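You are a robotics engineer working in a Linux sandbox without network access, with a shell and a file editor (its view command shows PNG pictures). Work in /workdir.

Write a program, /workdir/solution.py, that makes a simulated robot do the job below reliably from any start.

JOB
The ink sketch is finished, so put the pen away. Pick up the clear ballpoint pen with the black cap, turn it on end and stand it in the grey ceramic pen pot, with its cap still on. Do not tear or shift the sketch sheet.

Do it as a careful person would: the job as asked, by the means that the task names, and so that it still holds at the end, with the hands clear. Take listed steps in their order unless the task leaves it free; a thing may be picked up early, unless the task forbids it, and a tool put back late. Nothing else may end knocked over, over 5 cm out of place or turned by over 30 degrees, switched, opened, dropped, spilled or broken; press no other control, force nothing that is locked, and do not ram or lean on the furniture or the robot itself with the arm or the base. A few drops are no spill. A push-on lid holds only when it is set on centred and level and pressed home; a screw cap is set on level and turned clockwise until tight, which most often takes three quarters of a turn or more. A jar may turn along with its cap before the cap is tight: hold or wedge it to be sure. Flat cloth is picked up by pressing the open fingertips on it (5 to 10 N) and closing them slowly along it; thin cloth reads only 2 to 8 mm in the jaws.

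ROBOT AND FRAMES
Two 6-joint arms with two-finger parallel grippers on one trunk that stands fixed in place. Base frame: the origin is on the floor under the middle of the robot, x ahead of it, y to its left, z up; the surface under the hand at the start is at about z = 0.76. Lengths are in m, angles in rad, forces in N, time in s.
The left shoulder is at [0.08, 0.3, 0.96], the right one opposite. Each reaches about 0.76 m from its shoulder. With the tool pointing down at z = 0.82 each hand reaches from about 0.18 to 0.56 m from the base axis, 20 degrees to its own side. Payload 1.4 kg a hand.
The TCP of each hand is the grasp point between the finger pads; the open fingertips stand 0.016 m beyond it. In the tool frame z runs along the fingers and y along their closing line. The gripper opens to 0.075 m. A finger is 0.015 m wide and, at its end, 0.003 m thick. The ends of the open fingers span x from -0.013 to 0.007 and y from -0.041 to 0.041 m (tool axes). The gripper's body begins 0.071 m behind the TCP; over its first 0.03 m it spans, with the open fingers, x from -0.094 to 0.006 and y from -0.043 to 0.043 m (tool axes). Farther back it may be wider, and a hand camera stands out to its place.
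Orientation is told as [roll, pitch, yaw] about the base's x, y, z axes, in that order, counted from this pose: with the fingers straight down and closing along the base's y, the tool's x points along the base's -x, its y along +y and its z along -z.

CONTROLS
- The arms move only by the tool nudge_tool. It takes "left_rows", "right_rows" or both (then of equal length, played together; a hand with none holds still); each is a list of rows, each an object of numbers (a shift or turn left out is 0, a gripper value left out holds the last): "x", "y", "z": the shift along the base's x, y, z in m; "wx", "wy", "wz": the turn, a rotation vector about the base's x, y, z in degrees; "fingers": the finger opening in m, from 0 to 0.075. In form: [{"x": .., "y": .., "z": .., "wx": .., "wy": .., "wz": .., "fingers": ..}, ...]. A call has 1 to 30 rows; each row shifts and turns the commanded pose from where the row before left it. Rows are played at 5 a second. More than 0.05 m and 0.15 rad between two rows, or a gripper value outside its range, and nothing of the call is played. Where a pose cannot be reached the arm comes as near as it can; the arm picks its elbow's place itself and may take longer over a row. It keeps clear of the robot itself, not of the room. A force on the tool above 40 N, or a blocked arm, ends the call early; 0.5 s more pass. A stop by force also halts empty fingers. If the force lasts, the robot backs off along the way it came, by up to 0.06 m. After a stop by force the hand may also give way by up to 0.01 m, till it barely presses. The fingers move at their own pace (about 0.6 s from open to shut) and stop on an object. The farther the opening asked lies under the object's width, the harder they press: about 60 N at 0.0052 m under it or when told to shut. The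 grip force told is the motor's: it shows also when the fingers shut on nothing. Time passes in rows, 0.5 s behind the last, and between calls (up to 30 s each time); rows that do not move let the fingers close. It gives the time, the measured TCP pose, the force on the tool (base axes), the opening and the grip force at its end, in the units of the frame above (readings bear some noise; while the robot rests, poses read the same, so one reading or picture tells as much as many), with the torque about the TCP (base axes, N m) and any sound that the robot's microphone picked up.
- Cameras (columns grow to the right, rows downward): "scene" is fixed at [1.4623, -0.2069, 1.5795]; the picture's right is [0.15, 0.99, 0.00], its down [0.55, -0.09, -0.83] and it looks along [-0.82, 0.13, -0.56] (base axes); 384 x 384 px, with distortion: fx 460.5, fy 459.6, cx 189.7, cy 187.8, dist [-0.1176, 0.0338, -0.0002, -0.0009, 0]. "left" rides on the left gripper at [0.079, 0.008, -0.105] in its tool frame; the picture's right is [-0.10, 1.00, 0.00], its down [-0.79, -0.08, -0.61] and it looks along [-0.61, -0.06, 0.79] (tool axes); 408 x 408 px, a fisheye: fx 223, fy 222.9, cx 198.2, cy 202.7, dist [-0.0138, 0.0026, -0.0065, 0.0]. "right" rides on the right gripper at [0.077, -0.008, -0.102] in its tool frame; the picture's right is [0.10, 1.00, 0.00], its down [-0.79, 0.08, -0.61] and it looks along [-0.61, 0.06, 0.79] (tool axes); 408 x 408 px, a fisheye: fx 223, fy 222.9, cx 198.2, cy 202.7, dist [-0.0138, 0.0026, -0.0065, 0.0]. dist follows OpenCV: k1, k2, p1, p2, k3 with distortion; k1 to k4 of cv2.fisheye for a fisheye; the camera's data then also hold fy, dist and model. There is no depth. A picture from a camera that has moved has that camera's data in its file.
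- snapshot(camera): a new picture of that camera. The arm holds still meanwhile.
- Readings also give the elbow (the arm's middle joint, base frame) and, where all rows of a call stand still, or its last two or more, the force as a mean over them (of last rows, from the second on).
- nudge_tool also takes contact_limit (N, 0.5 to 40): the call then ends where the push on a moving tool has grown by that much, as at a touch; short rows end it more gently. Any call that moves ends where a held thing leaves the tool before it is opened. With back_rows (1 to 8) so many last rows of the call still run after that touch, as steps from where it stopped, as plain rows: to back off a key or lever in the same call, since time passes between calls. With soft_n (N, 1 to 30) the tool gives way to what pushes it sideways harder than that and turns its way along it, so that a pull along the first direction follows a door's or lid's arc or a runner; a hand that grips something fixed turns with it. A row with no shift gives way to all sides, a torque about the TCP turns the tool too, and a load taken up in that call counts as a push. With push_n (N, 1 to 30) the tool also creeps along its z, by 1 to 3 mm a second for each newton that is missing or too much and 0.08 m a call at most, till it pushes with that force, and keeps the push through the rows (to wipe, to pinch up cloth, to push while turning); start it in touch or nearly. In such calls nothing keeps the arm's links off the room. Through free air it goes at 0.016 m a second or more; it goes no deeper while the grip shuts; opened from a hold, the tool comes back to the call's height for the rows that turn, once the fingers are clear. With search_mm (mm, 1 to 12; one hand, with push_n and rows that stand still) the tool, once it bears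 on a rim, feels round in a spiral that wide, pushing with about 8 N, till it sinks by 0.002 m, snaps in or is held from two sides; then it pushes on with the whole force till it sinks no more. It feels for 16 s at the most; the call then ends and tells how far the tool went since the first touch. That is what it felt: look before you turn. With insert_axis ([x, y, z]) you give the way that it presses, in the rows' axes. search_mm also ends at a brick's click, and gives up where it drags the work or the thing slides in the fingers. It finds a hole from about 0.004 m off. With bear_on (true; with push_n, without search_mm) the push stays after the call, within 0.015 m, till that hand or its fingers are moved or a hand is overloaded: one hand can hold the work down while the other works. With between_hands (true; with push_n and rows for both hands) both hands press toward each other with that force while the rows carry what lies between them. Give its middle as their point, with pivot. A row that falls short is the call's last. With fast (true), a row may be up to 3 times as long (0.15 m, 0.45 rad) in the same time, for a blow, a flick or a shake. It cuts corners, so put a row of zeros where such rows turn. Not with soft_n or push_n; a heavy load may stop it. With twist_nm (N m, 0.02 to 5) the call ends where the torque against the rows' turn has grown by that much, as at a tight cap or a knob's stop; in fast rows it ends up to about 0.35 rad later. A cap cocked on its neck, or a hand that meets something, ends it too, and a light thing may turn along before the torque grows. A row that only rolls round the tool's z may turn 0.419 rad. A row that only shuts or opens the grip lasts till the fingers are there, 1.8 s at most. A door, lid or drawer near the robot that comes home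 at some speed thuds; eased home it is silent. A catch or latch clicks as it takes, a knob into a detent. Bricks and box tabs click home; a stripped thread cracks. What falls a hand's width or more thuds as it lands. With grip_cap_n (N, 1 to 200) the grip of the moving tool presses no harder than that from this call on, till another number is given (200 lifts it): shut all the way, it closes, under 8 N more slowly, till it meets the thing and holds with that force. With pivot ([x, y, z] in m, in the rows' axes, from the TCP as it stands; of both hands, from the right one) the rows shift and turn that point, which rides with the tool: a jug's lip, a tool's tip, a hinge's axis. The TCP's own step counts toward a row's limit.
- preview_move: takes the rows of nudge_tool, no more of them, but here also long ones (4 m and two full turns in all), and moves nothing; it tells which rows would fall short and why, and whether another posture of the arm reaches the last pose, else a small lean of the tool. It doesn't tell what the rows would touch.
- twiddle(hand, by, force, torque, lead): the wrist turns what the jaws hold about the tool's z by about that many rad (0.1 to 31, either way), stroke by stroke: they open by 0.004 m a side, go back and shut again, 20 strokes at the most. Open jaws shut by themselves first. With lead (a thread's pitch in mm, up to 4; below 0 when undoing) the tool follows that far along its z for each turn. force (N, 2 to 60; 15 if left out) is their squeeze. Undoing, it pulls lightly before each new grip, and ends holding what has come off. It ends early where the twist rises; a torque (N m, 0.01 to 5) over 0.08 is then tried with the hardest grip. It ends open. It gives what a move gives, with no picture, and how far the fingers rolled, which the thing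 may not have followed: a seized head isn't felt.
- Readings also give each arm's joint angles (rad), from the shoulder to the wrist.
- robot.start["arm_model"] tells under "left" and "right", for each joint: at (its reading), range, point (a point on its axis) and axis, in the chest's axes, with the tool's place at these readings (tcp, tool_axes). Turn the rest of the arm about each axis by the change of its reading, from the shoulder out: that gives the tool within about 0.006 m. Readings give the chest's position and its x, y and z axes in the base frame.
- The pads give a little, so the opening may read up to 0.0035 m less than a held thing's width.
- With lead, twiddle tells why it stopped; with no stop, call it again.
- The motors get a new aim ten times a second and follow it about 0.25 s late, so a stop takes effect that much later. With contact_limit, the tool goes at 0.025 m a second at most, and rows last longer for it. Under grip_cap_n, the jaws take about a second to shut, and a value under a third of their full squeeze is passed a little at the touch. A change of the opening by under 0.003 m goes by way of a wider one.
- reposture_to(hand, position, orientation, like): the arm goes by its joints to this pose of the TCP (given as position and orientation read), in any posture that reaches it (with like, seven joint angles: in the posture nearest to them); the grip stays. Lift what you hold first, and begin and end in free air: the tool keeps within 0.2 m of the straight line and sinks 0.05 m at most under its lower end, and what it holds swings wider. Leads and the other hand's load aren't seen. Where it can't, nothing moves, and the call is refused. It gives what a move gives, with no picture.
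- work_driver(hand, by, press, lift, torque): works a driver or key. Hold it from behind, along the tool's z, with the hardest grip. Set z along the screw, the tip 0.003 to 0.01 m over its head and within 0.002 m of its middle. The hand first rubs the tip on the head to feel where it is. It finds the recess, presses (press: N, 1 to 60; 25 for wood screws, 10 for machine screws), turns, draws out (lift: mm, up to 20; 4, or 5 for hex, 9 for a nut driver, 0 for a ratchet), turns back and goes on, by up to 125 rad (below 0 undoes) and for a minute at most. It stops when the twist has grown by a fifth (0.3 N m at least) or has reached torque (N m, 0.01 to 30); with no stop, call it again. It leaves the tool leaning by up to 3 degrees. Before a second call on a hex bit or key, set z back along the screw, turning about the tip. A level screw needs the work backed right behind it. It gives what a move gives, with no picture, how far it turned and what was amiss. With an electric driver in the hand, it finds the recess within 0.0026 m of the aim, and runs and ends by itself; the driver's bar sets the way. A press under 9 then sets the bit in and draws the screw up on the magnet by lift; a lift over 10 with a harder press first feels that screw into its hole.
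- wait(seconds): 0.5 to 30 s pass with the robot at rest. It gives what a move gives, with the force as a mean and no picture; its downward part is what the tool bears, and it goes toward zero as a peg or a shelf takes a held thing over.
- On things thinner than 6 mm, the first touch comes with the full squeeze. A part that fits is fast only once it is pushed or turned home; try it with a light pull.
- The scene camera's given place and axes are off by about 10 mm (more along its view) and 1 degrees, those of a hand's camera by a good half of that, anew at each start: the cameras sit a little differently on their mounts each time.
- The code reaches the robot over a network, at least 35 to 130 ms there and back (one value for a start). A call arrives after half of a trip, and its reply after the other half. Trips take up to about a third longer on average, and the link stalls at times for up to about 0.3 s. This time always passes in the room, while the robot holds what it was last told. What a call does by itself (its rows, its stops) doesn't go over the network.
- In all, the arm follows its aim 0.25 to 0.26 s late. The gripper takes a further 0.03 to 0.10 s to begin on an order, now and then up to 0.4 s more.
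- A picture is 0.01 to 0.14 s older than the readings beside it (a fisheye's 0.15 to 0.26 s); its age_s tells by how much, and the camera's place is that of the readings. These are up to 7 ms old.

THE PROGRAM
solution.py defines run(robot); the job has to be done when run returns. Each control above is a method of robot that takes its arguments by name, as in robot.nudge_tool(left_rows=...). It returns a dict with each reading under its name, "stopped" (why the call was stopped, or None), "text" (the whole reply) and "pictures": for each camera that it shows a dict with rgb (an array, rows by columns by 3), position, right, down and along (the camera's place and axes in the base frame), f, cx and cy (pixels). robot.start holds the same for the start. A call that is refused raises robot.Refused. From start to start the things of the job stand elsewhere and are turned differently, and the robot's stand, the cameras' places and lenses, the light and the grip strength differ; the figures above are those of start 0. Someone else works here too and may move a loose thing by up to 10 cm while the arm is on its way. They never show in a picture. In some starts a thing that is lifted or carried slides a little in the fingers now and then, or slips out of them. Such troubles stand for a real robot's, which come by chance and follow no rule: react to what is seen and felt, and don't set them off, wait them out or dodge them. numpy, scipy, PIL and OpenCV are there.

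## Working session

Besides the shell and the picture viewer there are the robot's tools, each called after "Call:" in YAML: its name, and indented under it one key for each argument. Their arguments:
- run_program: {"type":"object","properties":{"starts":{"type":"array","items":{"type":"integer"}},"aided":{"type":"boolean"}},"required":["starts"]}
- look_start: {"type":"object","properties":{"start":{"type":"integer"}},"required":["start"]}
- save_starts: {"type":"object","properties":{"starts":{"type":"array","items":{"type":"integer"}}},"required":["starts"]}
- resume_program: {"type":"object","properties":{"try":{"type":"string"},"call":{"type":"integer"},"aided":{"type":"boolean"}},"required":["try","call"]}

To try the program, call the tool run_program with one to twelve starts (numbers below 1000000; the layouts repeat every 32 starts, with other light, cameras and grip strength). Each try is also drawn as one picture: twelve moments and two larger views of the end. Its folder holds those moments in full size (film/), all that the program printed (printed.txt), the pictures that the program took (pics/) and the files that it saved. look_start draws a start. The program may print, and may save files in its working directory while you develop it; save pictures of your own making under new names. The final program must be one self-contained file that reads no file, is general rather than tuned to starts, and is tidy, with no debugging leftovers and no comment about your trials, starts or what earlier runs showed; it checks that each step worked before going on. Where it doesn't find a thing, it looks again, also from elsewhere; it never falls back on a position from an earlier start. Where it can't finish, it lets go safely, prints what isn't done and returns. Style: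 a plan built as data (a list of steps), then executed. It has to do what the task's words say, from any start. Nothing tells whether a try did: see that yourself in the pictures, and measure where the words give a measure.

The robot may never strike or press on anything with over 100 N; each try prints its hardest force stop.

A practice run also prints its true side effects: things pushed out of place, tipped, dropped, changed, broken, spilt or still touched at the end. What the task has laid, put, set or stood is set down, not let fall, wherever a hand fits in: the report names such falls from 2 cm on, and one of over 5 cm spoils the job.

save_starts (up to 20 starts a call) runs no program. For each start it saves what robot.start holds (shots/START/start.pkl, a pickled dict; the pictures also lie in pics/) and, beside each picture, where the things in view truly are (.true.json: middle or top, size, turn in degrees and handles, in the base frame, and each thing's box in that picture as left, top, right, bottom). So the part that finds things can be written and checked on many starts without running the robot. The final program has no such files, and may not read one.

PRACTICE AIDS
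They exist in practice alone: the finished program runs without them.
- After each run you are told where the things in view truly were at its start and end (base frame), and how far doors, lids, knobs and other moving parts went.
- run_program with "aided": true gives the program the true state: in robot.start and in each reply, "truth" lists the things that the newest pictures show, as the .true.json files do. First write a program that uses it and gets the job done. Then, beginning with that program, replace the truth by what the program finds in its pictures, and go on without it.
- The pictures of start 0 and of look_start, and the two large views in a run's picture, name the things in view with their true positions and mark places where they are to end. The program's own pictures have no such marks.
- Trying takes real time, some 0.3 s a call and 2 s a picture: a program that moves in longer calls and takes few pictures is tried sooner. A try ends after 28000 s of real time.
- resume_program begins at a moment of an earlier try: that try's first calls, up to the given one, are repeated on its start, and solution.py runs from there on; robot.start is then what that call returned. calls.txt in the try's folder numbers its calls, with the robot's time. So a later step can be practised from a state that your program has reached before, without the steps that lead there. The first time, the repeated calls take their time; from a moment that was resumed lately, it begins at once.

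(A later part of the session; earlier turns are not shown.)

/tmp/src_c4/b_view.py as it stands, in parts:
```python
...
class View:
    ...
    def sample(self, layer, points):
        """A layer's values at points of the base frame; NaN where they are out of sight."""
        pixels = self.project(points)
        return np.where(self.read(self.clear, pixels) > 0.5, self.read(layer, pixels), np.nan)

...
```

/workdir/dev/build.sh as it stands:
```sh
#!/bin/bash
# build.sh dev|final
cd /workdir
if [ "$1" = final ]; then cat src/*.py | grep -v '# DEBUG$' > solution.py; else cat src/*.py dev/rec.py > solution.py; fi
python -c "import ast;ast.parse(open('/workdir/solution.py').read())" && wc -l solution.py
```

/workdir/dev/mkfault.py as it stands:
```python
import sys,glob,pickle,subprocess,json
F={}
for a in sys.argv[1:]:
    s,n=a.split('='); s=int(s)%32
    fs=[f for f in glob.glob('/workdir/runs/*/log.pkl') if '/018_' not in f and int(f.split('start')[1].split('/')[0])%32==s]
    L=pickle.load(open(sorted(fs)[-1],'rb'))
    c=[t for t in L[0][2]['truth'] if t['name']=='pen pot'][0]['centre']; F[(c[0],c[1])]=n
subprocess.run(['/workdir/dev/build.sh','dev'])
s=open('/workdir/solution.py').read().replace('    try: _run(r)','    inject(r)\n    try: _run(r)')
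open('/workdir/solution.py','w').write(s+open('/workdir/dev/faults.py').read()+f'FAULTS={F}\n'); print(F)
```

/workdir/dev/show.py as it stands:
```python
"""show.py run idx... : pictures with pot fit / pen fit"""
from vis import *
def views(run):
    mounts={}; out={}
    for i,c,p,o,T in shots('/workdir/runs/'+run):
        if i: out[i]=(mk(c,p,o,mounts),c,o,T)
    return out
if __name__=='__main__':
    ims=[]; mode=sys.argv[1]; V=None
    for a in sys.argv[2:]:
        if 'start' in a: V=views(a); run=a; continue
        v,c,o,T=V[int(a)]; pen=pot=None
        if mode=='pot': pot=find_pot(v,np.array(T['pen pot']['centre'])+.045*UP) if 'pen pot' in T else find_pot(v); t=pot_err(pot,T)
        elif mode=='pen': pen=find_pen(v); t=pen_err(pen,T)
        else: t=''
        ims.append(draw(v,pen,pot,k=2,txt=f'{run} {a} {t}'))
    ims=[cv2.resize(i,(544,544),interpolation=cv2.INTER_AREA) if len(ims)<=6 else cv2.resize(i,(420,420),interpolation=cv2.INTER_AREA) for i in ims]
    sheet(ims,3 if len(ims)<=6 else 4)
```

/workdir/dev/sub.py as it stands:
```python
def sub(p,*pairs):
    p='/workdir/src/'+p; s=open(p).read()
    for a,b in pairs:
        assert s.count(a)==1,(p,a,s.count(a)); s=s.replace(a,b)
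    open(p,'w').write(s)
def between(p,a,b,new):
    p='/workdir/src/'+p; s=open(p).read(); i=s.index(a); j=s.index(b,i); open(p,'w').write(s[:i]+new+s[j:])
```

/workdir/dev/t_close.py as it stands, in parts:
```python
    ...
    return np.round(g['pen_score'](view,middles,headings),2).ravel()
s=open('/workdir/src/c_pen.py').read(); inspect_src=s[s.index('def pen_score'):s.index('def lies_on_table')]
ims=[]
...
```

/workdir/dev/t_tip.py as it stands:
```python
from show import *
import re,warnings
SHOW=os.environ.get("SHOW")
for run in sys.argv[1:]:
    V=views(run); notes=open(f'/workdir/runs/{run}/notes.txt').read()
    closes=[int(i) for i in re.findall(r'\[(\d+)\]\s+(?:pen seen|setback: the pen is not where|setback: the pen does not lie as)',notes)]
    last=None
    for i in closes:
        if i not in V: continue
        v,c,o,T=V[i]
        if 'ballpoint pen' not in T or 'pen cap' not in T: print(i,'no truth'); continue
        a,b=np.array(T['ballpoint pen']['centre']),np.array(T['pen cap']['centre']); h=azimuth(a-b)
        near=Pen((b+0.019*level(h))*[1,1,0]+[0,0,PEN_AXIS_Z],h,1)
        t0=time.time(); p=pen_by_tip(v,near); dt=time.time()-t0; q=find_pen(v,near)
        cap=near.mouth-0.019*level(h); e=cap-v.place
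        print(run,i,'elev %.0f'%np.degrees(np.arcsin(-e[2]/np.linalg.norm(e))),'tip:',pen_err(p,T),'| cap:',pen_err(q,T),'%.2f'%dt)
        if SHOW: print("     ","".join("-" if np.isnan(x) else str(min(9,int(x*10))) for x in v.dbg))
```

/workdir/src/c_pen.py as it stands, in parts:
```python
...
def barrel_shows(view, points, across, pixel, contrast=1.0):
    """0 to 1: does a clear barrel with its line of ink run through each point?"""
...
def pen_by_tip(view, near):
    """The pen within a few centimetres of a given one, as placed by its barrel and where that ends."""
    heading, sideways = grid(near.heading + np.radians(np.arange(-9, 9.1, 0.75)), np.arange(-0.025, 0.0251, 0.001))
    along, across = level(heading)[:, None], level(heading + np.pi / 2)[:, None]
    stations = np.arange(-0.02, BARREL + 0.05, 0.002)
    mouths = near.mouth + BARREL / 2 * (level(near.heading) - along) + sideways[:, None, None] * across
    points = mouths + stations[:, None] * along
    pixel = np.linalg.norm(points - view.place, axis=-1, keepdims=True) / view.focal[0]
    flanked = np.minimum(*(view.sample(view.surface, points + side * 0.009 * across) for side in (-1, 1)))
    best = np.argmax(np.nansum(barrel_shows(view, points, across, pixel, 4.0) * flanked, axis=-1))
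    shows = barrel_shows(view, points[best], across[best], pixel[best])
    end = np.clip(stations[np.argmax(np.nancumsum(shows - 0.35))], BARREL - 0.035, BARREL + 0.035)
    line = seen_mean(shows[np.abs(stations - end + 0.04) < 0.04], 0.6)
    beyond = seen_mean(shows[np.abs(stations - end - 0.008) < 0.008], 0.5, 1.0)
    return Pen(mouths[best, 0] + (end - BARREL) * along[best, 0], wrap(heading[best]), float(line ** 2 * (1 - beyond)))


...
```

```bash
cd /workdir/dev && cat > /tmp/p6.py <<'E'
import sys; sys.path.insert(0,'/workdir/dev')
from sub import *
sub('c_pen.py',
("""    flanked = np.minimum(*(view.sample(view.surface, points + side * 0.009 * across) for side in (-1, 1)))
    best = np.argmax(np.nansum(barrel_shows(view, points, across, pixel, 4.0) * flanked, axis=-1))
""","""    in_sight = np.minimum(*(view.sample(view.clear, points + side * 0.006 * across) for side in (-1, 1)))
    best = np.argmax(np.nansum(barrel_shows(view, points, across, pixel, 4.0) * in_sight, axis=-1))
"""))
E
python /tmp/p6.py; python t_tip.py 022_start15 017_start13 | awk '$4<42' | cut -d'|' -f1 | awk '$4<24 || $1 ~ /13/'
```

```text
022_start15 142 elev 22 tip: al 0 lat 8 ang -6.0 s 0.85 
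022_start15 146 elev 19 tip: al 1 lat 10 ang -6.0 s 0.71 
022_start15 163 elev 15 tip: al 4 lat 7 ang -5.3 s 0.49 
022_start15 204 elev 23 tip: al 1 lat 12 ang -6.0 s 0.81 
022_start15 241 elev 23 tip: al 3 lat 10 ang -6.0 s 0.88 
022_start15 258 elev 19 tip: al 1 lat 12 ang -6.0 s 0.67 
022_start15 265 elev 18 tip: al -5 lat 13 ang -6.7 s 0.71 
022_start15 302 elev 22 tip: al 1 lat 12 ang -6.0 s 0.77 
022_start15 319 elev 18 tip: al 3 lat 11 ang -6.0 s 0.63 
022_start15 373 elev 20 tip: al 1 lat 10 ang -6.0 s 0.91 
022_start15 410 elev 22 tip: al 3 lat 12 ang -6.0 s 0.75 
022_start15 428 elev 18 tip: al -3 lat 13 ang -6.7 s 0.72 
022_start15 465 elev 22 tip: al 3 lat 12 ang -6.0 s 0.72 
022_start15 483 elev 18 tip: al 5 lat 12 ang -6.0 s 0.63 
022_start15 491 elev 18 tip: al -1 lat 12 ang -6.0 s 0.63 
022_start15 498 elev 18 tip: al -1 lat 13 ang -6.7 s 0.73 
022_start15 505 elev 18 tip: al -3 lat 13 ang -6.0 s 0.57 
022_start15 513 elev 18 tip: al 1 lat 14 ang -6.0 s 0.50 
017_start13 376 elev 29 tip: al 10 lat 0 ang -4.5 s 0.39 
017_start13 380 elev 22 tip: al 8 lat 3 ang -4.5 s 0.95 
017_start13 384 elev 18 tip: al 10 lat 6 ang -5.3 s 0.96 
017_start13 404 elev 12 tip: al 16 lat 7 ang -4.5 s 0.99 
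017_start13 413 elev 13 tip: al 12 lat 8 ang -5.3 s 0.97 
017_start13 442 elev 26 tip: al 14 lat -0 ang -4.5 s 0.92 
017_start13 446 elev 19 tip: al 12 lat 5 ang -4.5 s 0.90 
017_start13 475 elev 26 tip: al 12 lat 1 ang -4.5 s 0.91 
017_start13 479 elev 19 tip: al 14 lat 6 ang -5.3 s 0.93 
```

```bash
cd /workdir/dev && ls ../runs | sed 's/_start/ /' | awk '{print $2%32}' | sort -n | uniq | tr '\n' ' '; python mkfault.py 15=drop:2:0.9 13=droppot:2 2=drop:2:0.5 9=drop:1:0.5 11=drop:2:1.0 17=droppot:1 21=drop:1:0.9 23=drop:2:0.7
```

```text
0 1 2 3 4 5 6 7 8 9 10 11 12 13 14 15 16 17 18 19 20 21 22 23 1219 solution.py
{(0.497, -0.264): 'drop:2:0.9', (0.473, -0.343): 'droppot:2', (0.721, -0.24): 'drop:2:0.5', (0.482, -0.375): 'drop:1:0.5', (0.58, -0.283): 'drop:2:1.0', (0.512, -0.227): 'droppot:1', (0.595, -0.235): 'drop:1:0.9', (0.712, -0.256): 'drop:2:0.7'}
```

Call:
run_program:
  starts: [15,13,2,9,11,17,21,23]
  aided: true

```text
start 15: the program ran to its end; ended at 759 s after 381 calls; force stops 0; side effects: none; picture: runs/023_start15/film.png
truly, at the start (base frame, m): ballpoint pen middle [0.512, 0.141, 0.765], turned -51.0 degrees; pen pot middle [0.497, -0.264, 0.805], turned 12.0 degrees; model stand middle [0.519, 0.639, 0.43], turned 0.0 degrees; curtain ring middle [0.405, 0.435, 0.839], slid to 0.0 (shut 0.0, open -0.15); curtain ring middle [0.345, 0.435, 0.839], slid to -0.0 (shut 0.0, open -0.094); curtain ring middle [0.485, 0.435, 0.839], slid to 0.0 (shut 0.0, open -0.226); pen cap middle [0.484, 0.207, 0.766], turned -50.0 degrees; curtain ring middle [0.303, 0.435, 0.839], slid to -0.0 (shut 0.0, open -0.056); block magnet middle [0.46, 0.19, 0.763], turned 3.0 degrees; curtain ring middle [0.26, 0.435, 0.839], slid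 to -0.0 (shut 0.0, open -0.017); wing nut middle [0.333, -0.12, 0.816], turned 0.0 degrees; washer middle [0.333, -0.12, 0.804], turned 0.0 degrees; washer middle [0.333, -0.12, 0.802], turned 0.0 degrees; hex lock nut middle [0.333, -0.12, 0.797], turned 0.0 degrees; block magnet middle [0.464, -0.137, 0.763], turned 24.0 degrees; curtain ring middle [0.568, 0.435, 0.839], slid to 0.0 (shut 0.0, open -0.305)
truly, at the end (base frame, m): ballpoint pen middle [0.484, -0.246, 0.854], turned -81.0 degrees; pen pot middle [0.497, -0.264, 0.805], turned 12.0 degrees; model stand middle [0.519, 0.639, 0.43], turned 0.0 degrees; curtain ring middle [0.303, 0.435, 0.839], slid to -0.0 (shut 0.0, open -0.056); curtain ring middle [0.345, 0.435, 0.839], slid to -0.0 (shut 0.0, open -0.094); curtain ring middle [0.26, 0.435, 0.839], slid to -0.0 (shut 0.0, open -0.017); curtain ring middle [0.405, 0.435, 0.839], slid to 0.0 (shut 0.0, open -0.15); curtain ring middle [0.485, 0.435, 0.839], slid to 0.0 (shut 0.0, open -0.226); wing nut middle [0.333, -0.12, 0.816], turned 0.0 degrees; pen cap middle [0.555, -0.234, 0.853], turned -81.0 degrees; block magnet middle [0.46, 0.19, 0.763], turned 3.0 degrees; curtain ring middle [0.568, 0.435, 0.839], slid to 0.0 (shut 0.0, open -0.305); curtain ring middle [0.646, 0.435, 0.839], slid to 0.0 (shut 0.0, open -0.379); pebble middle [0.495, 0.665, 0.917], turned 40.0 degrees; model turntable middle [0.45, 0.699, 0.901], turned to 0.0 degrees (shut 0.0, open 90.0); plaster cube middle [0.42, 0.735, 0.937], turned 25.0 degrees
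truly, parts that move: curtain ring slides from 0 (shut) to -150 (open) mm: 0 at the start, 0 to 0 on the way, 0 at the end; curtain ring slides from 0 (shut) to -94 (open) mm: -0 at the start, -0 to -0 on the way, -0 at the end; curtain ring slides from 0 (shut) to -226 (open) mm: 0 at the start, 0 to 0 on the way, 0 at the end; curtain ring slides from 0 (shut) to -56 (open) mm: -0 at the start, -0 to -0 on the way, -0 at the end; curtain ring slides from 0 (shut) to -17 (open) mm: -0 at the start, -0 to -0 on the way, -0 at the end; curtain ring slides from 0 (shut) to -305 (open) mm: 0 at the start, 0 to 0 on the way, 0 at the end; model turntable turns from 0 (shut) to 90 (open) degrees: 0 at the start, 0 to 0 on the way, 0 at the end; curtain ring slides from 0 (shut) to -379 (open) mm: 0 at the start, 0 to 0 on the way, 0 at the end
FAULT drop:2:0.9
dropped at [ 0.41  -0.271  0.973]
setback: held thing left
setback: the pen is not seen in the pot
setback: the pen is not seen in the pot
setback: the pen is not seen in the pot
setback: the pen is not seen in the pot
setback: the pen is not seen in the pot
setback: the pen is not seen in the pot
setback: the pen is not seen in the pot
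setback: the pen is not seen in the pot
setback: the pen is not seen in the pot
not done: the pen does not stand in the pot

start 13: the program ran to its end; ended at 531 s after 288 calls; force stops 0; side effects: pen was dropped, not set down; picture: runs/023_start13/film.png
truly, at the start (base frame, m): ballpoint pen middle [0.512, 0.141, 0.765], turned -51.0 degrees; pen pot middle [0.473, -0.343, 0.805], turned -21.0 degrees; model stand middle [0.519, 0.639, 0.43], turned 0.0 degrees; curtain ring middle [0.405, 0.435, 0.839], slid to 0.0 (shut 0.0, open -0.15); curtain ring middle [0.345, 0.435, 0.839], slid to -0.0 (shut 0.0, open -0.094); curtain ring middle [0.485, 0.435, 0.839], slid to 0.0 (shut 0.0, open -0.226); pen cap middle [0.484, 0.207, 0.766], turned -50.0 degrees; curtain ring middle [0.303, 0.435, 0.839], slid to -0.0 (shut 0.0, open -0.056); block magnet middle [0.46, 0.19, 0.763], turned 3.0 degrees; curtain ring middle [0.26, 0.435, 0.839], slid to -0.0 (shut 0.0, open -0.017); wing nut middle [0.333, -0.12, 0.816], turned 0.0 degrees; washer middle [0.333, -0.12, 0.804], turned 0.0 degrees; washer middle [0.333, -0.12, 0.802], turned 0.0 degrees; hex lock nut middle [0.333, -0.12, 0.797], turned 0.0 degrees; block magnet middle [0.464, -0.137, 0.763], turned 24.0 degrees; curtain ring middle [0.568, 0.435, 0.839], slid to 0.0 (shut 0.0, open -0.305)
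truly, at the end (base frame, m): ballpoint pen middle [0.46, -0.306, 0.765], turned -163.0 degrees; pen pot middle [0.473, -0.343, 0.805], turned -21.0 degrees; model stand middle [0.519, 0.639, 0.43], turned 0.0 degrees; curtain ring middle [0.303, 0.435, 0.839], slid to -0.0 (shut 0.0, open -0.056); curtain ring middle [0.345, 0.435, 0.839], slid to -0.0 (shut 0.0, open -0.094); curtain ring middle [0.26, 0.435, 0.839], slid to -0.0 (shut 0.0, open -0.017); curtain ring middle [0.405, 0.435, 0.839], slid to 0.0 (shut 0.0, open -0.15); curtain ring middle [0.485, 0.435, 0.839], slid to 0.0 (shut 0.0, open -0.226); wing nut middle [0.333, -0.12, 0.816], turned 0.0 degrees; block magnet middle [0.46, 0.189, 0.763], turned 3.0 degrees; curtain ring middle [0.568, 0.435, 0.839], slid to 0.0 (shut 0.0, open -0.305); pen cap middle [0.529, -0.285, 0.765], turned -163.0 degrees; curtain ring middle [0.646, 0.435, 0.839], slid to 0.0 (shut 0.0, open -0.379); pebble middle [0.495, 0.665, 0.917], turned 40.0 degrees; model turntable middle [0.45, 0.699, 0.901], turned to 0.0 degrees (shut 0.0, open 90.0); plaster cube middle [0.42, 0.735, 0.937], turned 25.0 degrees
truly, parts that move: curtain ring slides from 0 (shut) to -150 (open) mm: 0 at the start, 0 to 0 on the way, 0 at the end; curtain ring slides from 0 (shut) to -94 (open) mm: -0 at the start, -0 to -0 on the way, -0 at the end; curtain ring slides from 0 (shut) to -226 (open) mm: 0 at the start, 0 to 0 on the way, 0 at the end; curtain ring slides from 0 (shut) to -56 (open) mm: -0 at the start, -0 to -0 on the way, -0 at the end; curtain ring slides from 0 (shut) to -17 (open) mm: -0 at the start, -0 to -0 on the way, -0 at the end; curtain ring slides from 0 (shut) to -305 (open) mm: 0 at the start, 0 to 0 on the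 way, 0 at the end; model turntable turns from 0 (shut) to 90 (open) degrees: 0 at the start, 0 to 0 on the way, 0 at the end; curtain ring slides from 0 (shut) to -379 (open) mm: 0 at the start, 0 to 0 on the way, 0 at the end
FAULT droppot:2
dropped at [ 0.399 -0.327  0.97 ]
setback: the pen slipped from the fingers
setback: the pen does not lie as planned
setback: no way to take the pen to the pot was found
setback: the pen is not seen in the pot
setback: the pen does not lie as planned
setback: no way to take the pen to the pot was found
setback: the pen is not seen in the pot
setback: the pen is not seen in the pot
setback: the pen does not lie as planned
setback: no way to take the pen to the pot was found
not done: the pen does not stand in the pot

start 2: the program ran to its end; ended at 793 s after 658 calls; force stops 0; side effects: none; picture: runs/023_start2/film.png
truly, at the start (base frame, m): ballpoint pen middle [0.562, 0.141, 0.765], turned -51.0 degrees; pen pot middle [0.721, -0.24, 0.805], turned 167.0 degrees; model stand middle [0.569, 0.639, 0.43], turned 0.0 degrees; curtain ring middle [0.395, 0.435, 0.839], slid to -0.0 (shut 0.0, open -0.094); curtain ring middle [0.353, 0.435, 0.839], slid to -0.0 (shut 0.0, open -0.056); curtain ring middle [0.455, 0.435, 0.839], slid to 0.0 (shut 0.0, open -0.15); curtain ring middle [0.31, 0.435, 0.839], slid to -0.0 (shut 0.0, open -0.017); wing nut middle [0.383, -0.12, 0.816], turned 0.0 degrees; curtain ring middle [0.535, 0.435, 0.839], slid to 0.0 (shut 0.0, open -0.226); washer middle [0.383, -0.12, 0.804], turned 0.0 degrees; washer middle [0.383, -0.12, 0.802], turned 0.0 degrees; hex lock nut middle [0.383, -0.12, 0.797], turned 0.0 degrees; block magnet middle [0.51, 0.19, 0.763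], turned 3.0 degrees; pen cap middle [0.534, 0.207, 0.766], turned -50.0 degrees; block magnet middle [0.514, -0.137, 0.763], turned 24.0 degrees; curtain ring middle [0.618, 0.435, 0.839], slid to 0.0 (shut 0.0, open -0.305)
truly, at the end (base frame, m): ballpoint pen middle [0.414, -0.082, 0.764], turned 107.0 degrees; pen pot middle [0.721, -0.24, 0.805], turned 167.0 degrees; model stand middle [0.569, 0.639, 0.43], turned 0.0 degrees; curtain ring middle [0.31, 0.435, 0.839], slid to -0.0 (shut 0.0, open -0.017); curtain ring middle [0.353, 0.435, 0.839], slid to -0.0 (shut 0.0, open -0.056); curtain ring middle [0.395, 0.435, 0.839], slid to -0.0 (shut 0.0, open -0.094); curtain ring middle [0.455, 0.435, 0.839], slid to 0.0 (shut 0.0, open -0.15); wing nut middle [0.383, -0.12, 0.816], turned 0.0 degrees; curtain ring middle [0.535, 0.435, 0.839], slid to 0.0 (shut 0.0, open -0.226); pen cap middle [0.434, -0.15, 0.765], turned 107.0 degrees; block magnet middle [0.51, 0.189, 0.763], turned 3.0 degrees; curtain ring middle [0.618, 0.435, 0.839], slid to 0.0 (shut 0.0, open -0.305); pebble middle [0.545, 0.665, 0.917], turned 40.0 degrees; curtain ring middle [0.696, 0.435, 0.839], slid to 0.0 (shut 0.0, open -0.379); model turntable middle [0.5, 0.699, 0.901], turned to 0.0 degrees (shut 0.0, open 90.0); plaster cube middle [0.47, 0.735, 0.937], turned 25.0 degrees
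truly, parts that move: curtain ring slides from 0 (shut) to -94 (open) mm: -0 at the start, -0 to -0 on the way, -0 at the end; curtain ring slides from 0 (shut) to -56 (open) mm: -0 at the start, -0 to -0 on the way, -0 at the end; curtain ring slides from 0 (shut) to -150 (open) mm: 0 at the start, 0 to 0 on the way, 0 at the end; curtain ring slides from 0 (shut) to -17 (open) mm: -0 at the start, -0 to -0 on the way, -0 at the end; curtain ring slides from 0 (shut) to -226 (open) mm: 0 at the start, 0 to 0 on the way, 0 at the end; curtain ring slides from 0 (shut) to -305 (open) mm: 0 at the start, 0 to 0 on the way, 0 at the end; model turntable turns from 0 (shut) to 90 (open) degrees: 0 at the start, 0 to 0 on the way, 0 at the end; curtain ring slides from 0 (shut) to -379 (open) mm: 0 at the start, 0 to 0 on the way, 0 at the end
FAULT drop:2:0.5
dropped at [ 0.416 -0.144  0.963]
setback: held thing left
setback: something is in the right hand's way
setback: something is in the right hand's way
setback: something is in the right hand's way
setback: the fingers do not line up with the pen
setback: the fingers do not line up with the pen
setback: the fingers do not line up with the pen
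setback: the fingers do not line up with the pen
setback: the fingers do not line up with the pen
setback: the fingers do not line up with the pen
not done: the pen does not stand in the pot

start 9: the program ran to its end; ended at 328 s after 222 calls; force stops 0; side effects: none; picture: runs/023_start9/film.png
truly, at the start (base frame, m): ballpoint pen middle [0.512, 0.091, 0.765], turned -51.0 degrees; pen pot middle [0.482, -0.375, 0.805], turned 1.0 degrees; model stand middle [0.519, 0.589, 0.43], turned 0.0 degrees; curtain ring middle [0.405, 0.385, 0.839], slid to 0.0 (shut 0.0, open -0.15); curtain ring middle [0.345, 0.385, 0.839], slid to -0.0 (shut 0.0, open -0.094); curtain ring middle [0.303, 0.385, 0.839], slid to -0.0 (shut 0.0, open -0.056); wing nut middle [0.333, -0.17, 0.816], turned 0.0 degrees; curtain ring middle [0.26, 0.385, 0.839], slid to -0.0 (shut 0.0, open -0.017); washer middle [0.333, -0.17, 0.804], turned 0.0 degrees; washer middle [0.333, -0.17, 0.802], turned 0.0 degrees; hex lock nut middle [0.333, -0.17, 0.797], turned 0.0 degrees; block magnet middle [0.464, -0.187, 0.763], turned 24.0 degrees; curtain ring middle [0.568, 0.385, 0.839], slid to 0.0 (shut 0.0, open -0.305); pen cap middle [0.484, 0.157, 0.766], turned -50.0 degrees; block magnet middle [0.46, 0.14, 0.763], turned 3.0 degrees; curtain ring middle [0.646, 0.385, 0.839], slid to 0.0 (shut 0.0, open -0.379)
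truly, at the end (base frame, m): ballpoint pen middle [0.473, -0.369, 0.826], turned -114.0 degrees; pen pot middle [0.482, -0.375, 0.805], turned 1.0 degrees; model stand middle [0.519, 0.589, 0.43], turned 0.0 degrees; pen cap middle [0.436, -0.359, 0.887], turned -114.0 degrees; curtain ring middle [0.405, 0.385, 0.839], slid to 0.0 (shut 0.0, open -0.15); curtain ring middle [0.485, 0.385, 0.839], slid to 0.0 (shut 0.0, open -0.226); wing nut middle [0.333, -0.17, 0.816], turned 0.0 degrees; curtain ring middle [0.568, 0.385, 0.839], slid to 0.0 (shut 0.0, open -0.305); block magnet middle [0.46, 0.139, 0.763], turned 3.0 degrees; pebble middle [0.495, 0.615, 0.917], turned 40.0 degrees; model turntable middle [0.45, 0.649, 0.901], turned to 0.0 degrees (shut 0.0, open 90.0); plaster cube middle [0.42, 0.685, 0.937], turned 25.0 degrees; block magnet middle [0.457, -0.019, 0.763], turned 76.0 degrees; plaster wedge middle [0.714, 0.502, 0.897], turned 15.0 degrees; bud vase middle [0.66, 0.59, 0.935], turned 0.0 degrees
truly, parts that move: curtain ring slides from 0 (shut) to -150 (open) mm: 0 at the start, 0 to 0 on the way, 0 at the end; curtain ring slides from 0 (shut) to -94 (open) mm: -0 at the start, -0 to -0 on the way, -0 at the end; curtain ring slides from 0 (shut) to -56 (open) mm: -0 at the start, -0 to -0 on the way, -0 at the end; curtain ring slides from 0 (shut) to -17 (open) mm: -0 at the start, -0 to -0 on the way, -0 at the end; curtain ring slides from 0 (shut) to -305 (open) mm: 0 at the start, 0 to 0 on the way, 0 at the end; curtain ring slides from 0 (shut) to -379 (open) mm: 0 at the start, 0 to 0 on the way, 0 at the end; curtain ring slides from 0 (shut) to -226 (open) mm: 0 at the start, 0 to 0 on the way, 0 at the end; model turntable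 turns from 0 (shut) to 90 (open) degrees: 0 at the start, 0 to 0 on the way, 0 at the end
FAULT drop:1:0.5
dropped at [0.446 0.052 0.882]
setback: held thing left
the pen stands in the pot

start 11: the program ran to its end; ended at 781 s after 399 calls; force stops 0; side effects: none; picture: runs/023_start11/film.png
truly, at the start (base frame, m): ballpoint pen middle [0.512, 0.091, 0.765], turned -51.0 degrees; pen pot middle [0.58, -0.283, 0.805], turned -150.0 degrees; model stand middle [0.519, 0.589, 0.43], turned 0.0 degrees; curtain ring middle [0.405, 0.385, 0.839], slid to 0.0 (shut 0.0, open -0.15); curtain ring middle [0.345, 0.385, 0.839], slid to -0.0 (shut 0.0, open -0.094); curtain ring middle [0.485, 0.385, 0.839], slid to 0.0 (shut 0.0, open -0.226); curtain ring middle [0.303, 0.385, 0.839], slid to -0.0 (shut 0.0, open -0.056); wing nut middle [0.333, -0.17, 0.816], turned 0.0 degrees; curtain ring middle [0.26, 0.385, 0.839], slid to -0.0 (shut 0.0, open -0.017); washer middle [0.333, -0.17, 0.804], turned 0.0 degrees; washer middle [0.333, -0.17, 0.802], turned 0.0 degrees; hex lock nut middle [0.333, -0.17, 0.797], turned 0.0 degrees; block magnet middle [0.464, -0.187, 0.763], turned 24.0 degrees; curtain ring middle [0.568, 0.385, 0.839], slid to 0.0 (shut 0.0, open -0.305); pen cap middle [0.484, 0.157, 0.766], turned -50.0 degrees; block magnet middle [0.46, 0.14, 0.763], turned 3.0 degrees
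truly, at the end (base frame, m): ballpoint pen middle [0.546, -0.27, 0.854], turned 88.0 degrees; pen pot middle [0.58, -0.283, 0.805], turned -150.0 degrees; model stand middle [0.519, 0.589, 0.43], turned 0.0 degrees; curtain ring middle [0.303, 0.385, 0.839], slid to -0.0 (shut 0.0, open -0.056); curtain ring middle [0.345, 0.385, 0.839], slid to -0.0 (shut 0.0, open -0.094); curtain ring middle [0.26, 0.385, 0.839], slid to -0.0 (shut 0.0, open -0.017); curtain ring middle [0.405, 0.385, 0.839], slid to 0.0 (shut 0.0, open -0.15); wing nut middle [0.333, -0.17, 0.816], turned 0.0 degrees; curtain ring middle [0.485, 0.385, 0.839], slid to 0.0 (shut 0.0, open -0.226); curtain ring middle [0.568, 0.385, 0.839], slid to 0.0 (shut 0.0, open -0.305); block magnet middle [0.46, 0.139, 0.763], turned 3.0 degrees; pen cap middle [0.618, -0.27, 0.856], turned 88.0 degrees; pebble middle [0.495, 0.615, 0.917], turned 40.0 degrees; model turntable middle [0.45, 0.649, 0.901], turned to 0.0 degrees (shut 0.0, open 90.0); curtain ring middle [0.646, 0.385, 0.839], slid to 0.0 (shut 0.0, open -0.379); plaster cube middle [0.42, 0.685, 0.937], turned 25.0 degrees
truly, parts that move: curtain ring slides from 0 (shut) to -150 (open) mm: 0 at the start, 0 to 0 on the way, 0 at the end; curtain ring slides from 0 (shut) to -94 (open) mm: -0 at the start, -0 to -0 on the way, -0 at the end; curtain ring slides from 0 (shut) to -226 (open) mm: 0 at the start, 0 to 0 on the way, 0 at the end; curtain ring slides from 0 (shut) to -56 (open) mm: -0 at the start, -0 to -0 on the way, -0 at the end; curtain ring slides from 0 (shut) to -17 (open) mm: -0 at the start, -0 to -0 on the way, -0 at the end; curtain ring slides from 0 (shut) to -305 (open) mm: 0 at the start, 0 to 0 on the way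, 0 at the end; model turntable turns from 0 (shut) to 90 (open) degrees: 0 at the start, 0 to 0 on the way, 0 at the end; curtain ring slides from 0 (shut) to -379 (open) mm: 0 at the start, 0 to 0 on the way, 0 at the end
FAULT drop:2:1.0
dropped at [ 0.521 -0.285  0.971]
setback: held thing left
setback: the pen is not seen in the pot
setback: the pen is not seen in the pot
setback: the pen is not seen in the pot
setback: the pen is not seen in the pot
setback: the pen is not seen in the pot
setback: the pen is not seen in the pot
setback: the pen is not seen in the pot
setback: the pen is not seen in the pot
setback: the pen is not seen in the pot
not done: the pen does not stand in the pot

start 17: the program ran to its end; ended at 286 s after 174 calls; force stops 0; side effects: none; picture: runs/023_start17/film.png
truly, at the start (base frame, m): ballpoint pen middle [0.512, 0.141, 0.765], turned -51.0 degrees; pen pot middle [0.512, -0.227, 0.805], turned -136.0 degrees; model stand middle [0.519, 0.639, 0.43], turned 0.0 degrees; curtain ring middle [0.405, 0.435, 0.839], slid to 0.0 (shut 0.0, open -0.15); curtain ring middle [0.345, 0.435, 0.839], slid to -0.0 (shut 0.0, open -0.094); curtain ring middle [0.485, 0.435, 0.839], slid to 0.0 (shut 0.0, open -0.226); curtain ring middle [0.303, 0.435, 0.839], slid to -0.0 (shut 0.0, open -0.056); pen cap middle [0.484, 0.207, 0.766], turned -50.0 degrees; block magnet middle [0.46, 0.19, 0.763], turned 3.0 degrees; curtain ring middle [0.26, 0.435, 0.839], slid to -0.0 (shut 0.0, open -0.017); wing nut middle [0.333, -0.12, 0.816], turned 0.0 degrees; washer middle [0.333, -0.12, 0.804], turned 0.0 degrees; washer middle [0.333, -0.12, 0.802], turned 0.0 degrees; hex lock nut middle [0.333, -0.12,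 0.797], turned 0.0 degrees; block magnet middle [0.464, -0.137, 0.763], turned 24.0 degrees; curtain ring middle [0.568, 0.435, 0.839], slid to 0.0 (shut 0.0, open -0.305)
truly, at the end (base frame, m): ballpoint pen middle [0.486, -0.25, 0.854], turned -74.0 degrees; pen pot middle [0.512, -0.227, 0.805], turned -136.0 degrees; model stand middle [0.519, 0.639, 0.43], turned 0.0 degrees; curtain ring middle [0.303, 0.435, 0.839], slid to -0.0 (shut 0.0, open -0.056); curtain ring middle [0.345, 0.435, 0.839], slid to -0.0 (shut 0.0, open -0.094); curtain ring middle [0.26, 0.435, 0.839], slid to -0.0 (shut 0.0, open -0.017); curtain ring middle [0.405, 0.435, 0.839], slid to 0.0 (shut 0.0, open -0.15); curtain ring middle [0.485, 0.435, 0.839], slid to 0.0 (shut 0.0, open -0.226); wing nut middle [0.333, -0.12, 0.816], turned 0.0 degrees; pen cap middle [0.555, -0.229, 0.855], turned -74.0 degrees; block magnet middle [0.46, 0.19, 0.763], turned 3.0 degrees; curtain ring middle [0.568, 0.435, 0.839], slid to 0.0 (shut 0.0, open -0.305); curtain ring middle [0.646, 0.435, 0.839], slid to 0.0 (shut 0.0, open -0.379); pebble middle [0.495, 0.665, 0.917], turned 40.0 degrees; model turntable middle [0.45, 0.699, 0.901], turned to 0.0 degrees (shut 0.0, open 90.0); plaster cube middle [0.42, 0.735, 0.937], turned 25.0 degrees
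truly, parts that move: curtain ring slides from 0 (shut) to -150 (open) mm: 0 at the start, 0 to 0 on the way, 0 at the end; curtain ring slides from 0 (shut) to -94 (open) mm: -0 at the start, -0 to -0 on the way, -0 at the end; curtain ring slides from 0 (shut) to -226 (open) mm: 0 at the start, 0 to 0 on the way, 0 at the end; curtain ring slides from 0 (shut) to -56 (open) mm: -0 at the start, -0 to -0 on the way, -0 at the end; curtain ring slides from 0 (shut) to -17 (open) mm: -0 at the start, -0 to -0 on the way, -0 at the end; curtain ring slides from 0 (shut) to -305 (open) mm: 0 at the start, 0 to 0 on the way, 0 at the end; model turntable turns from 0 (shut) to 90 (open) degrees: 0 at the start, 0 to 0 on the way, 0 at the end; curtain ring slides from 0 (shut) to -379 (open) mm: 0 at the start, 0 to 0 on the way, 0 at the end
FAULT droppot:1
dropped at [ 0.453 -0.246  0.973]
setback: the pen slipped from the fingers
setback: the pen is not seen in the pot
the pen stands in the pot

start 21: the program ran to its end; ended at 198 s after 143 calls; force stops 0; side effects: none; picture: runs/023_start21/film.png
truly, at the start (base frame, m): ballpoint pen middle [0.562, 0.141, 0.765], turned -51.0 degrees; pen pot middle [0.595, -0.235, 0.805], turned -82.0 degrees; model stand middle [0.569, 0.639, 0.43], turned 0.0 degrees; curtain ring middle [0.395, 0.435, 0.839], slid to -0.0 (shut 0.0, open -0.094); curtain ring middle [0.353, 0.435, 0.839], slid to -0.0 (shut 0.0, open -0.056); curtain ring middle [0.455, 0.435, 0.839], slid to 0.0 (shut 0.0, open -0.15); curtain ring middle [0.31, 0.435, 0.839], slid to -0.0 (shut 0.0, open -0.017); wing nut middle [0.383, -0.12, 0.816], turned 0.0 degrees; block magnet middle [0.51, 0.19, 0.763], turned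 3.0 degrees; pen cap middle [0.534, 0.207, 0.766], turned -50.0 degrees; washer middle [0.383, -0.12, 0.804], turned 0.0 degrees; washer middle [0.383, -0.12, 0.802], turned 0.0 degrees; hex lock nut middle [0.383, -0.12, 0.797], turned 0.0 degrees; block magnet middle [0.514, -0.137, 0.763], turned 24.0 degrees; block magnet middle [0.507, 0.031, 0.763], turned 76.0 degrees; curtain ring middle [0.696, 0.435, 0.839], slid to 0.0 (shut 0.0, open -0.379)
truly, at the end (base frame, m): ballpoint pen middle [0.585, -0.238, 0.826], turned -96.0 degrees; pen pot middle [0.595, -0.235, 0.805], turned -82.0 degrees; model stand middle [0.569, 0.639, 0.43], turned 0.0 degrees; curtain ring middle [0.31, 0.435, 0.839], slid to -0.0 (shut 0.0, open -0.017); curtain ring middle [0.353, 0.435, 0.839], slid to -0.0 (shut 0.0, open -0.056); curtain ring middle [0.395, 0.435, 0.839], slid to -0.0 (shut 0.0, open -0.094); curtain ring middle [0.455, 0.435, 0.839], slid to 0.0 (shut 0.0, open -0.15); pen cap middle [0.547, -0.237, 0.887], turned -96.0 degrees; wing nut middle [0.383, -0.12, 0.816], turned 0.0 degrees; hex lock nut middle [0.383, -0.12, 0.797], turned 0.0 degrees; curtain ring middle [0.535, 0.435, 0.839], slid to 0.0 (shut 0.0, open -0.226); block magnet middle [0.51, 0.189, 0.763], turned 3.0 degrees; pebble middle [0.545, 0.665, 0.917], turned 40.0 degrees; block magnet middle [0.508, 0.031, 0.763], turned 76.0 degrees; model turntable middle [0.5, 0.699, 0.901], turned to 0.0 degrees (shut 0.0, open 90.0)
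truly, parts that move: curtain ring slides from 0 (shut) to -94 (open) mm: -0 at the start, -0 to -0 on the way, -0 at the end; curtain ring slides from 0 (shut) to -56 (open) mm: -0 at the start, -0 to -0 on the way, -0 at the end; curtain ring slides from 0 (shut) to -150 (open) mm: 0 at the start, 0 to 0 on the way, 0 at the end; curtain ring slides from 0 (shut) to -17 (open) mm: -0 at the start, -0 to -0 on the way, -0 at the end; curtain ring slides from 0 (shut) to -379 (open) mm: 0 at the start, 0 to 0 on the way, 0 at the end; model turntable turns from 0 (shut) to 90 (open) degrees: 0 at the start, 0 to 0 on the way, 0 at the end; curtain ring slides from 0 (shut) to -226 (open) mm: 0 at the start, 0 to 0 on the way, 0 at the end; curtain ring slides from 0 (shut) to -305 (open) mm: 0 at the start, 0 to 0 on the way, 0 at the end
FAULT drop:1:0.9
dropped at [ 0.418 -0.007  0.881]
setback: held thing left
the pen stands in the pot

start 23: the program ran to its end; ended at 373 s after 282 calls; force stops 0; side effects: none; picture: runs/023_start23/film.png
truly, at the start (base frame, m): ballpoint pen middle [0.562, 0.141, 0.765], turned -51.0 degrees; pen pot middle [0.712, -0.256, 0.805], turned 57.0 degrees; model stand middle [0.569, 0.639, 0.43], turned 0.0 degrees; curtain ring middle [0.395, 0.435, 0.839], slid to -0.0 (shut 0.0, open -0.094); curtain ring middle [0.353, 0.435, 0.839], slid to -0.0 (shut 0.0, open -0.056); curtain ring middle [0.455, 0.435, 0.839], slid to 0.0 (shut 0.0, open -0.15); curtain ring middle [0.31, 0.435, 0.839], slid to -0.0 (shut 0.0, open -0.017); wing nut middle [0.383, -0.12, 0.816], turned 0.0 degrees; washer middle [0.383, -0.12, 0.804], turned 0.0 degrees; washer middle [0.383, -0.12, 0.802], turned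 0.0 degrees; hex lock nut middle [0.383, -0.12, 0.797], turned 0.0 degrees; block magnet middle [0.51, 0.19, 0.763], turned 3.0 degrees; pen cap middle [0.534, 0.207, 0.766], turned -50.0 degrees; block magnet middle [0.514, -0.137, 0.763], turned 24.0 degrees; curtain ring middle [0.618, 0.435, 0.839], slid to 0.0 (shut 0.0, open -0.305); block magnet middle [0.507, 0.031, 0.763], turned 76.0 degrees
truly, at the end (base frame, m): pen pot middle [0.712, -0.256, 0.805], turned 57.0 degrees; model stand middle [0.569, 0.639, 0.43], turned 0.0 degrees; curtain ring middle [0.31, 0.435, 0.839], slid to -0.0 (shut 0.0, open -0.017); curtain ring middle [0.353, 0.435, 0.839], slid to -0.0 (shut 0.0, open -0.056); curtain ring middle [0.395, 0.435, 0.839], slid to -0.0 (shut 0.0, open -0.094); curtain ring middle [0.455, 0.435, 0.839], slid to 0.0 (shut 0.0, open -0.15); curtain ring middle [0.535, 0.435, 0.839], slid to 0.0 (shut 0.0, open -0.226); wing nut middle [0.383, -0.12, 0.816], turned 0.0 degrees; block magnet middle [0.51, 0.189, 0.763], turned 3.0 degrees; curtain ring middle [0.618, 0.435, 0.839], slid to 0.0 (shut 0.0, open -0.305); pen cap middle [0.663, -0.256, 0.887], turned 145.0 degrees; pebble middle [0.545, 0.665, 0.917], turned 40.0 degrees; model turntable middle [0.5, 0.699, 0.901], turned to 0.0 degrees (shut 0.0, open 90.0); curtain ring middle [0.696, 0.435, 0.839], slid to 0.0 (shut 0.0, open -0.379); plaster cube middle [0.47, 0.735, 0.937], turned 25.0 degrees
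truly, parts that move: curtain ring slides from 0 (shut) to -94 (open) mm: -0 at the start, -0 to -0 on the way, -0 at the end; curtain ring slides from 0 (shut) to -56 (open) mm: -0 at the start, -0 to -0 on the way, -0 at the end; curtain ring slides from 0 (shut) to -150 (open) mm: 0 at the start, 0 to 0 on the way, 0 at the end; curtain ring slides from 0 (shut) to -17 (open) mm: -0 at the start, -0 to -0 on the way, -0 at the end; curtain ring slides from 0 (shut) to -305 (open) mm: 0 at the start, 0 to 0 on the way, 0 at the end; curtain ring slides from 0 (shut) to -226 (open) mm: 0 at the start, 0 to 0 on the way, 0 at the end; model turntable turns from 0 (shut) to 90 (open) degrees: 0 at the start, 0 to 0 on the way, 0 at the end; curtain ring slides from 0 (shut) to -379 (open) mm: 0 at the start, 0 to 0 on the way, 0 at the end
FAULT drop:2:0.7
dropped at [ 0.517 -0.148  0.975]
setback: held thing left
the pen stands in the pot
```

```bash
cd /workdir/dev && tail -22 ../runs/023_start17/notes.txt && echo ---- && sed -n '/dropped/,$p' ../runs/023_start2/notes.txt | head -60 && echo ---- && sed -n '/dropped/,$p' ../runs/023_start13/notes.txt | head -40
```

```text
[82]   pen seen [0.346 0.054 0.765] -68 s 1.00 off [ 4. -4. 21.]
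[93]   table error 8.4
[94]   pen seen [0.348 0.049 0.765] -68 s 1.00 off [ 1. -1.  8.]
[102]   pen seen [0.348 0.049 0.765] -68 s 1.00 off [ 1. -0.  9.]
[105] stand: right hand
[105]    {}
[108] dropped at [ 0.453 -0.246  0.973]
[109]   pot seen (array([ 0.52 , -0.229,  0.85 ]), 0.92)
[110] setback: the pen slipped from the fingers
[137] confirm: right hand
[137]    {}
[139]   standing (0.88, np.float64(0.16))
[141]   standing (0.85, np.float64(0.54))
[143]   standing (0.95, np.float64(0.01))
[143] setback: the pen is not seen in the pot
[169] confirm: right hand
[169]    {}
[171]   standing (0.88, np.float64(0.16))
[173]   standing (0.86, np.float64(0.57))
[173] park: right hand
[173]    {}
[174] the pen stands in the pot
----
[105] dropped at [ 0.416 -0.144  0.963]
[105] setback: held thing left
[132] pick: right hand
[132]    {'grip': Grip(to_tip=0.09, tip_side=True, lean=np.float64(0.3490658503988659))}
[135]   pen seen [ 0.419 -0.124  0.765] -111 s 1.00 off [ -5. -21.  71.]
[138] setback: something is in the right hand's way
[139] pick: right hand
[139]    {'grip': Grip(to_tip=0.09, tip_side=True, lean=np.float64(0.3490658503988659))}
[142]   pen seen [ 0.421 -0.122  0.765] -111 s 0.97 off [-3. -3. 72.]
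[145] setback: something is in the right hand's way
[146] pick: right hand
[146]    {'grip': Grip(to_tip=0.04, tip_side=False, lean=np.float64(-0.3490658503988659))}
[150]   pen seen [ 0.414 -0.127  0.765] -111 s 1.00 off [ 9.  4. 71.]
[154]   pen seen [ 0.414 -0.128  0.765] -112 s 1.00 off [ 2.  1. 31.]
[158]   pen seen [ 0.413 -0.128  0.765] -111 s 1.00 off [ 0.  0. 19.]
[176]   table error -3.8
[177]   pen seen [ 0.414 -0.121  0.765] -111 s 1.00 off [-1. -6. -4.]
[187]   pen seen [ 0.413 -0.124  0.765] -111 s 1.00 off [ 2.  3. -4.]
[190] lay: right hand
[190]    {'place': Pen(mouth=array([ 0.432, -0.12 ,  0.765]), heading=np.float64(1.9198621771937625), score=1.0)}
[208]   lay error 6.7
[211] pick: right hand
[211]    {'grip': Grip(to_tip=0.09, tip_side=True, lean=np.float64(0.3490658503988659))}
[215]   pen seen [ 0.429 -0.133  0.765] 109 s 0.99 off [ 8.  4. 73.]
[219]   pen seen [ 0.429 -0.132  0.765] 110 s 1.00 off [ 4. -0. 34.]
[223]   pen seen [ 0.429 -0.135  0.765] 110 s 1.00 off [ 7.  5. 24.]
[227]   pen seen [ 0.429 -0.134  0.765] 110 s 1.00 off [ 8.  3. 25.]
[230] setback: something is in the right hand's way
[231] pick: right hand
[231]    {'grip': Grip(to_tip=0.09, tip_side=False, lean=np.float64(0.17453292519943295))}
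[235]   pen seen [ 0.432 -0.126  0.765] 110 s 0.94 off [-0. -7. 75.]
[239]   pen seen [ 0.432 -0.123  0.765] 110 s 0.94 off [ 3. -2. 33.]
[243]   pen seen [ 0.431 -0.122  0.765] 110 s 0.93 off [ 1. -1. 20.]
[258]   table error 1.4
[259]   pen seen [ 0.431 -0.122  0.765] 110 s 0.99 off [6. 2. 1.]
[270]   pen seen [ 0.431 -0.122  0.765] 110 s 1.00 off [6. 4. 2.]
[281]   pen seen [ 0.432 -0.123  0.765] 110 s 1.00 off [6. 5. 2.]
[292]   pen seen [ 0.432 -0.124  0.765] 110 s 0.99 off [6. 7. 2.]
[302]   pen seen [ 0.432 -0.124  0.765] 109 s 1.00 off [6. 6. 2.]
[302] setback: the fingers do not line up with the pen
[303] pick: right hand
[303]    {'grip': Grip(to_tip=0.09, tip_side=False, lean=np.float64(0.17453292519943295))}
[306]   pen seen [ 0.433 -0.126  0.765] 110 s 0.94 off [ 2.  1. 70.]
[310]   pen seen [ 0.432 -0.124  0.765] 109 s 0.95 off [ 3. -1. 32.]
[314]   pen seen [ 0.431 -0.122  0.765] 110 s 0.93 off [ 2. -2. 20.]
[329]   table error 1.3
[330]   pen seen [ 0.431 -0.122  0.765] 110 s 1.00 off [7. 1. 1.]
[341]   pen seen [ 0.431 -0.122  0.765] 110 s 1.00 off [6. 4. 2.]
[352]   pen seen [ 0.432 -0.123  0.765] 109 s 1.00 off [5. 5. 2.]
[362]   pen seen [ 0.432 -0.123  0.765] 109 s 1.00 off [5. 5. 2.]
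[373]   pen seen [ 0.432 -0.124  0.765] 109 s 1.00 off [5. 6. 2.]
[373] setback: the fingers do not line up with the pen
[374] pick: right hand
[374]    {'grip': Grip(to_tip=0.09, tip_side=False, lean=np.float64(0.17453292519943295))}
[377]   pen seen [ 0.433 -0.126  0.765] 110 s 0.97 off [ 0.  0. 70.]
[381]   pen seen [ 0.432 -0.123  0.765] 110 s 0.93 off [ 3. -2. 32.]
[385]   pen seen [ 0.431 -0.122  0.765] 110 s 0.91 off [ 2. -2. 20.]
[400]   table error 1.7
[401]   pen seen [ 0.431 -0.122  0.765] 109 s 0.94 off [7. 1. 2.]
[412]   pen seen [ 0.432 -0.122  0.765] 110 s 1.00 off [5. 4. 3.]
----
[103] dropped at [ 0.399 -0.327  0.97 ]
[104]   pot seen (array([ 0.47 , -0.332,  0.828]), 0.87)
[105] setback: the pen slipped from the fingers
[132] pick: right hand
[132]    {'grip': Grip(to_tip=0.04, tip_side=True, lean=np.float64(-0.5235987755982988))}
[135] setback: the pen does not lie as planned
[135] setback: no way to take the pen to the pot was found
[160] confirm: right hand
[160]    {}
[162]   standing (0.89, np.float64(0.16))
[164]   standing (0.64, np.float64(0.03))
[164] setback: the pen is not seen in the pot
[190] pick: right hand
[190]    {'grip': Grip(to_tip=0.04, tip_side=True, lean=np.float64(-0.5235987755982988))}
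[193]   pen seen [ 0.498 -0.295  0.765] -168 s 0.77 off [-27.   3.  72.]
[197] setback: the pen does not lie as planned
[198] setback: no way to take the pen to the pot was found
[223] confirm: left hand
[223]    {}
[225]   standing None
[227]   standing None
[227] setback: the pen is not seen in the pot
[254] confirm: right hand
[254]    {}
[256]   standing (0.92, np.float64(0.26))
[258]   standing (0.65, np.float64(0.03))
[258] setback: the pen is not seen in the pot
[284] pick: right hand
[284]    {'grip': Grip(to_tip=0.04, tip_side=True, lean=np.float64(-0.5235987755982988))}
[287] setback: the pen does not lie as planned
[287] setback: no way to take the pen to the pot was found
[287] park: left hand
[287]    {}
[288] park: right hand
[288]    {}
[288] not done: the pen does not stand in the pot
```

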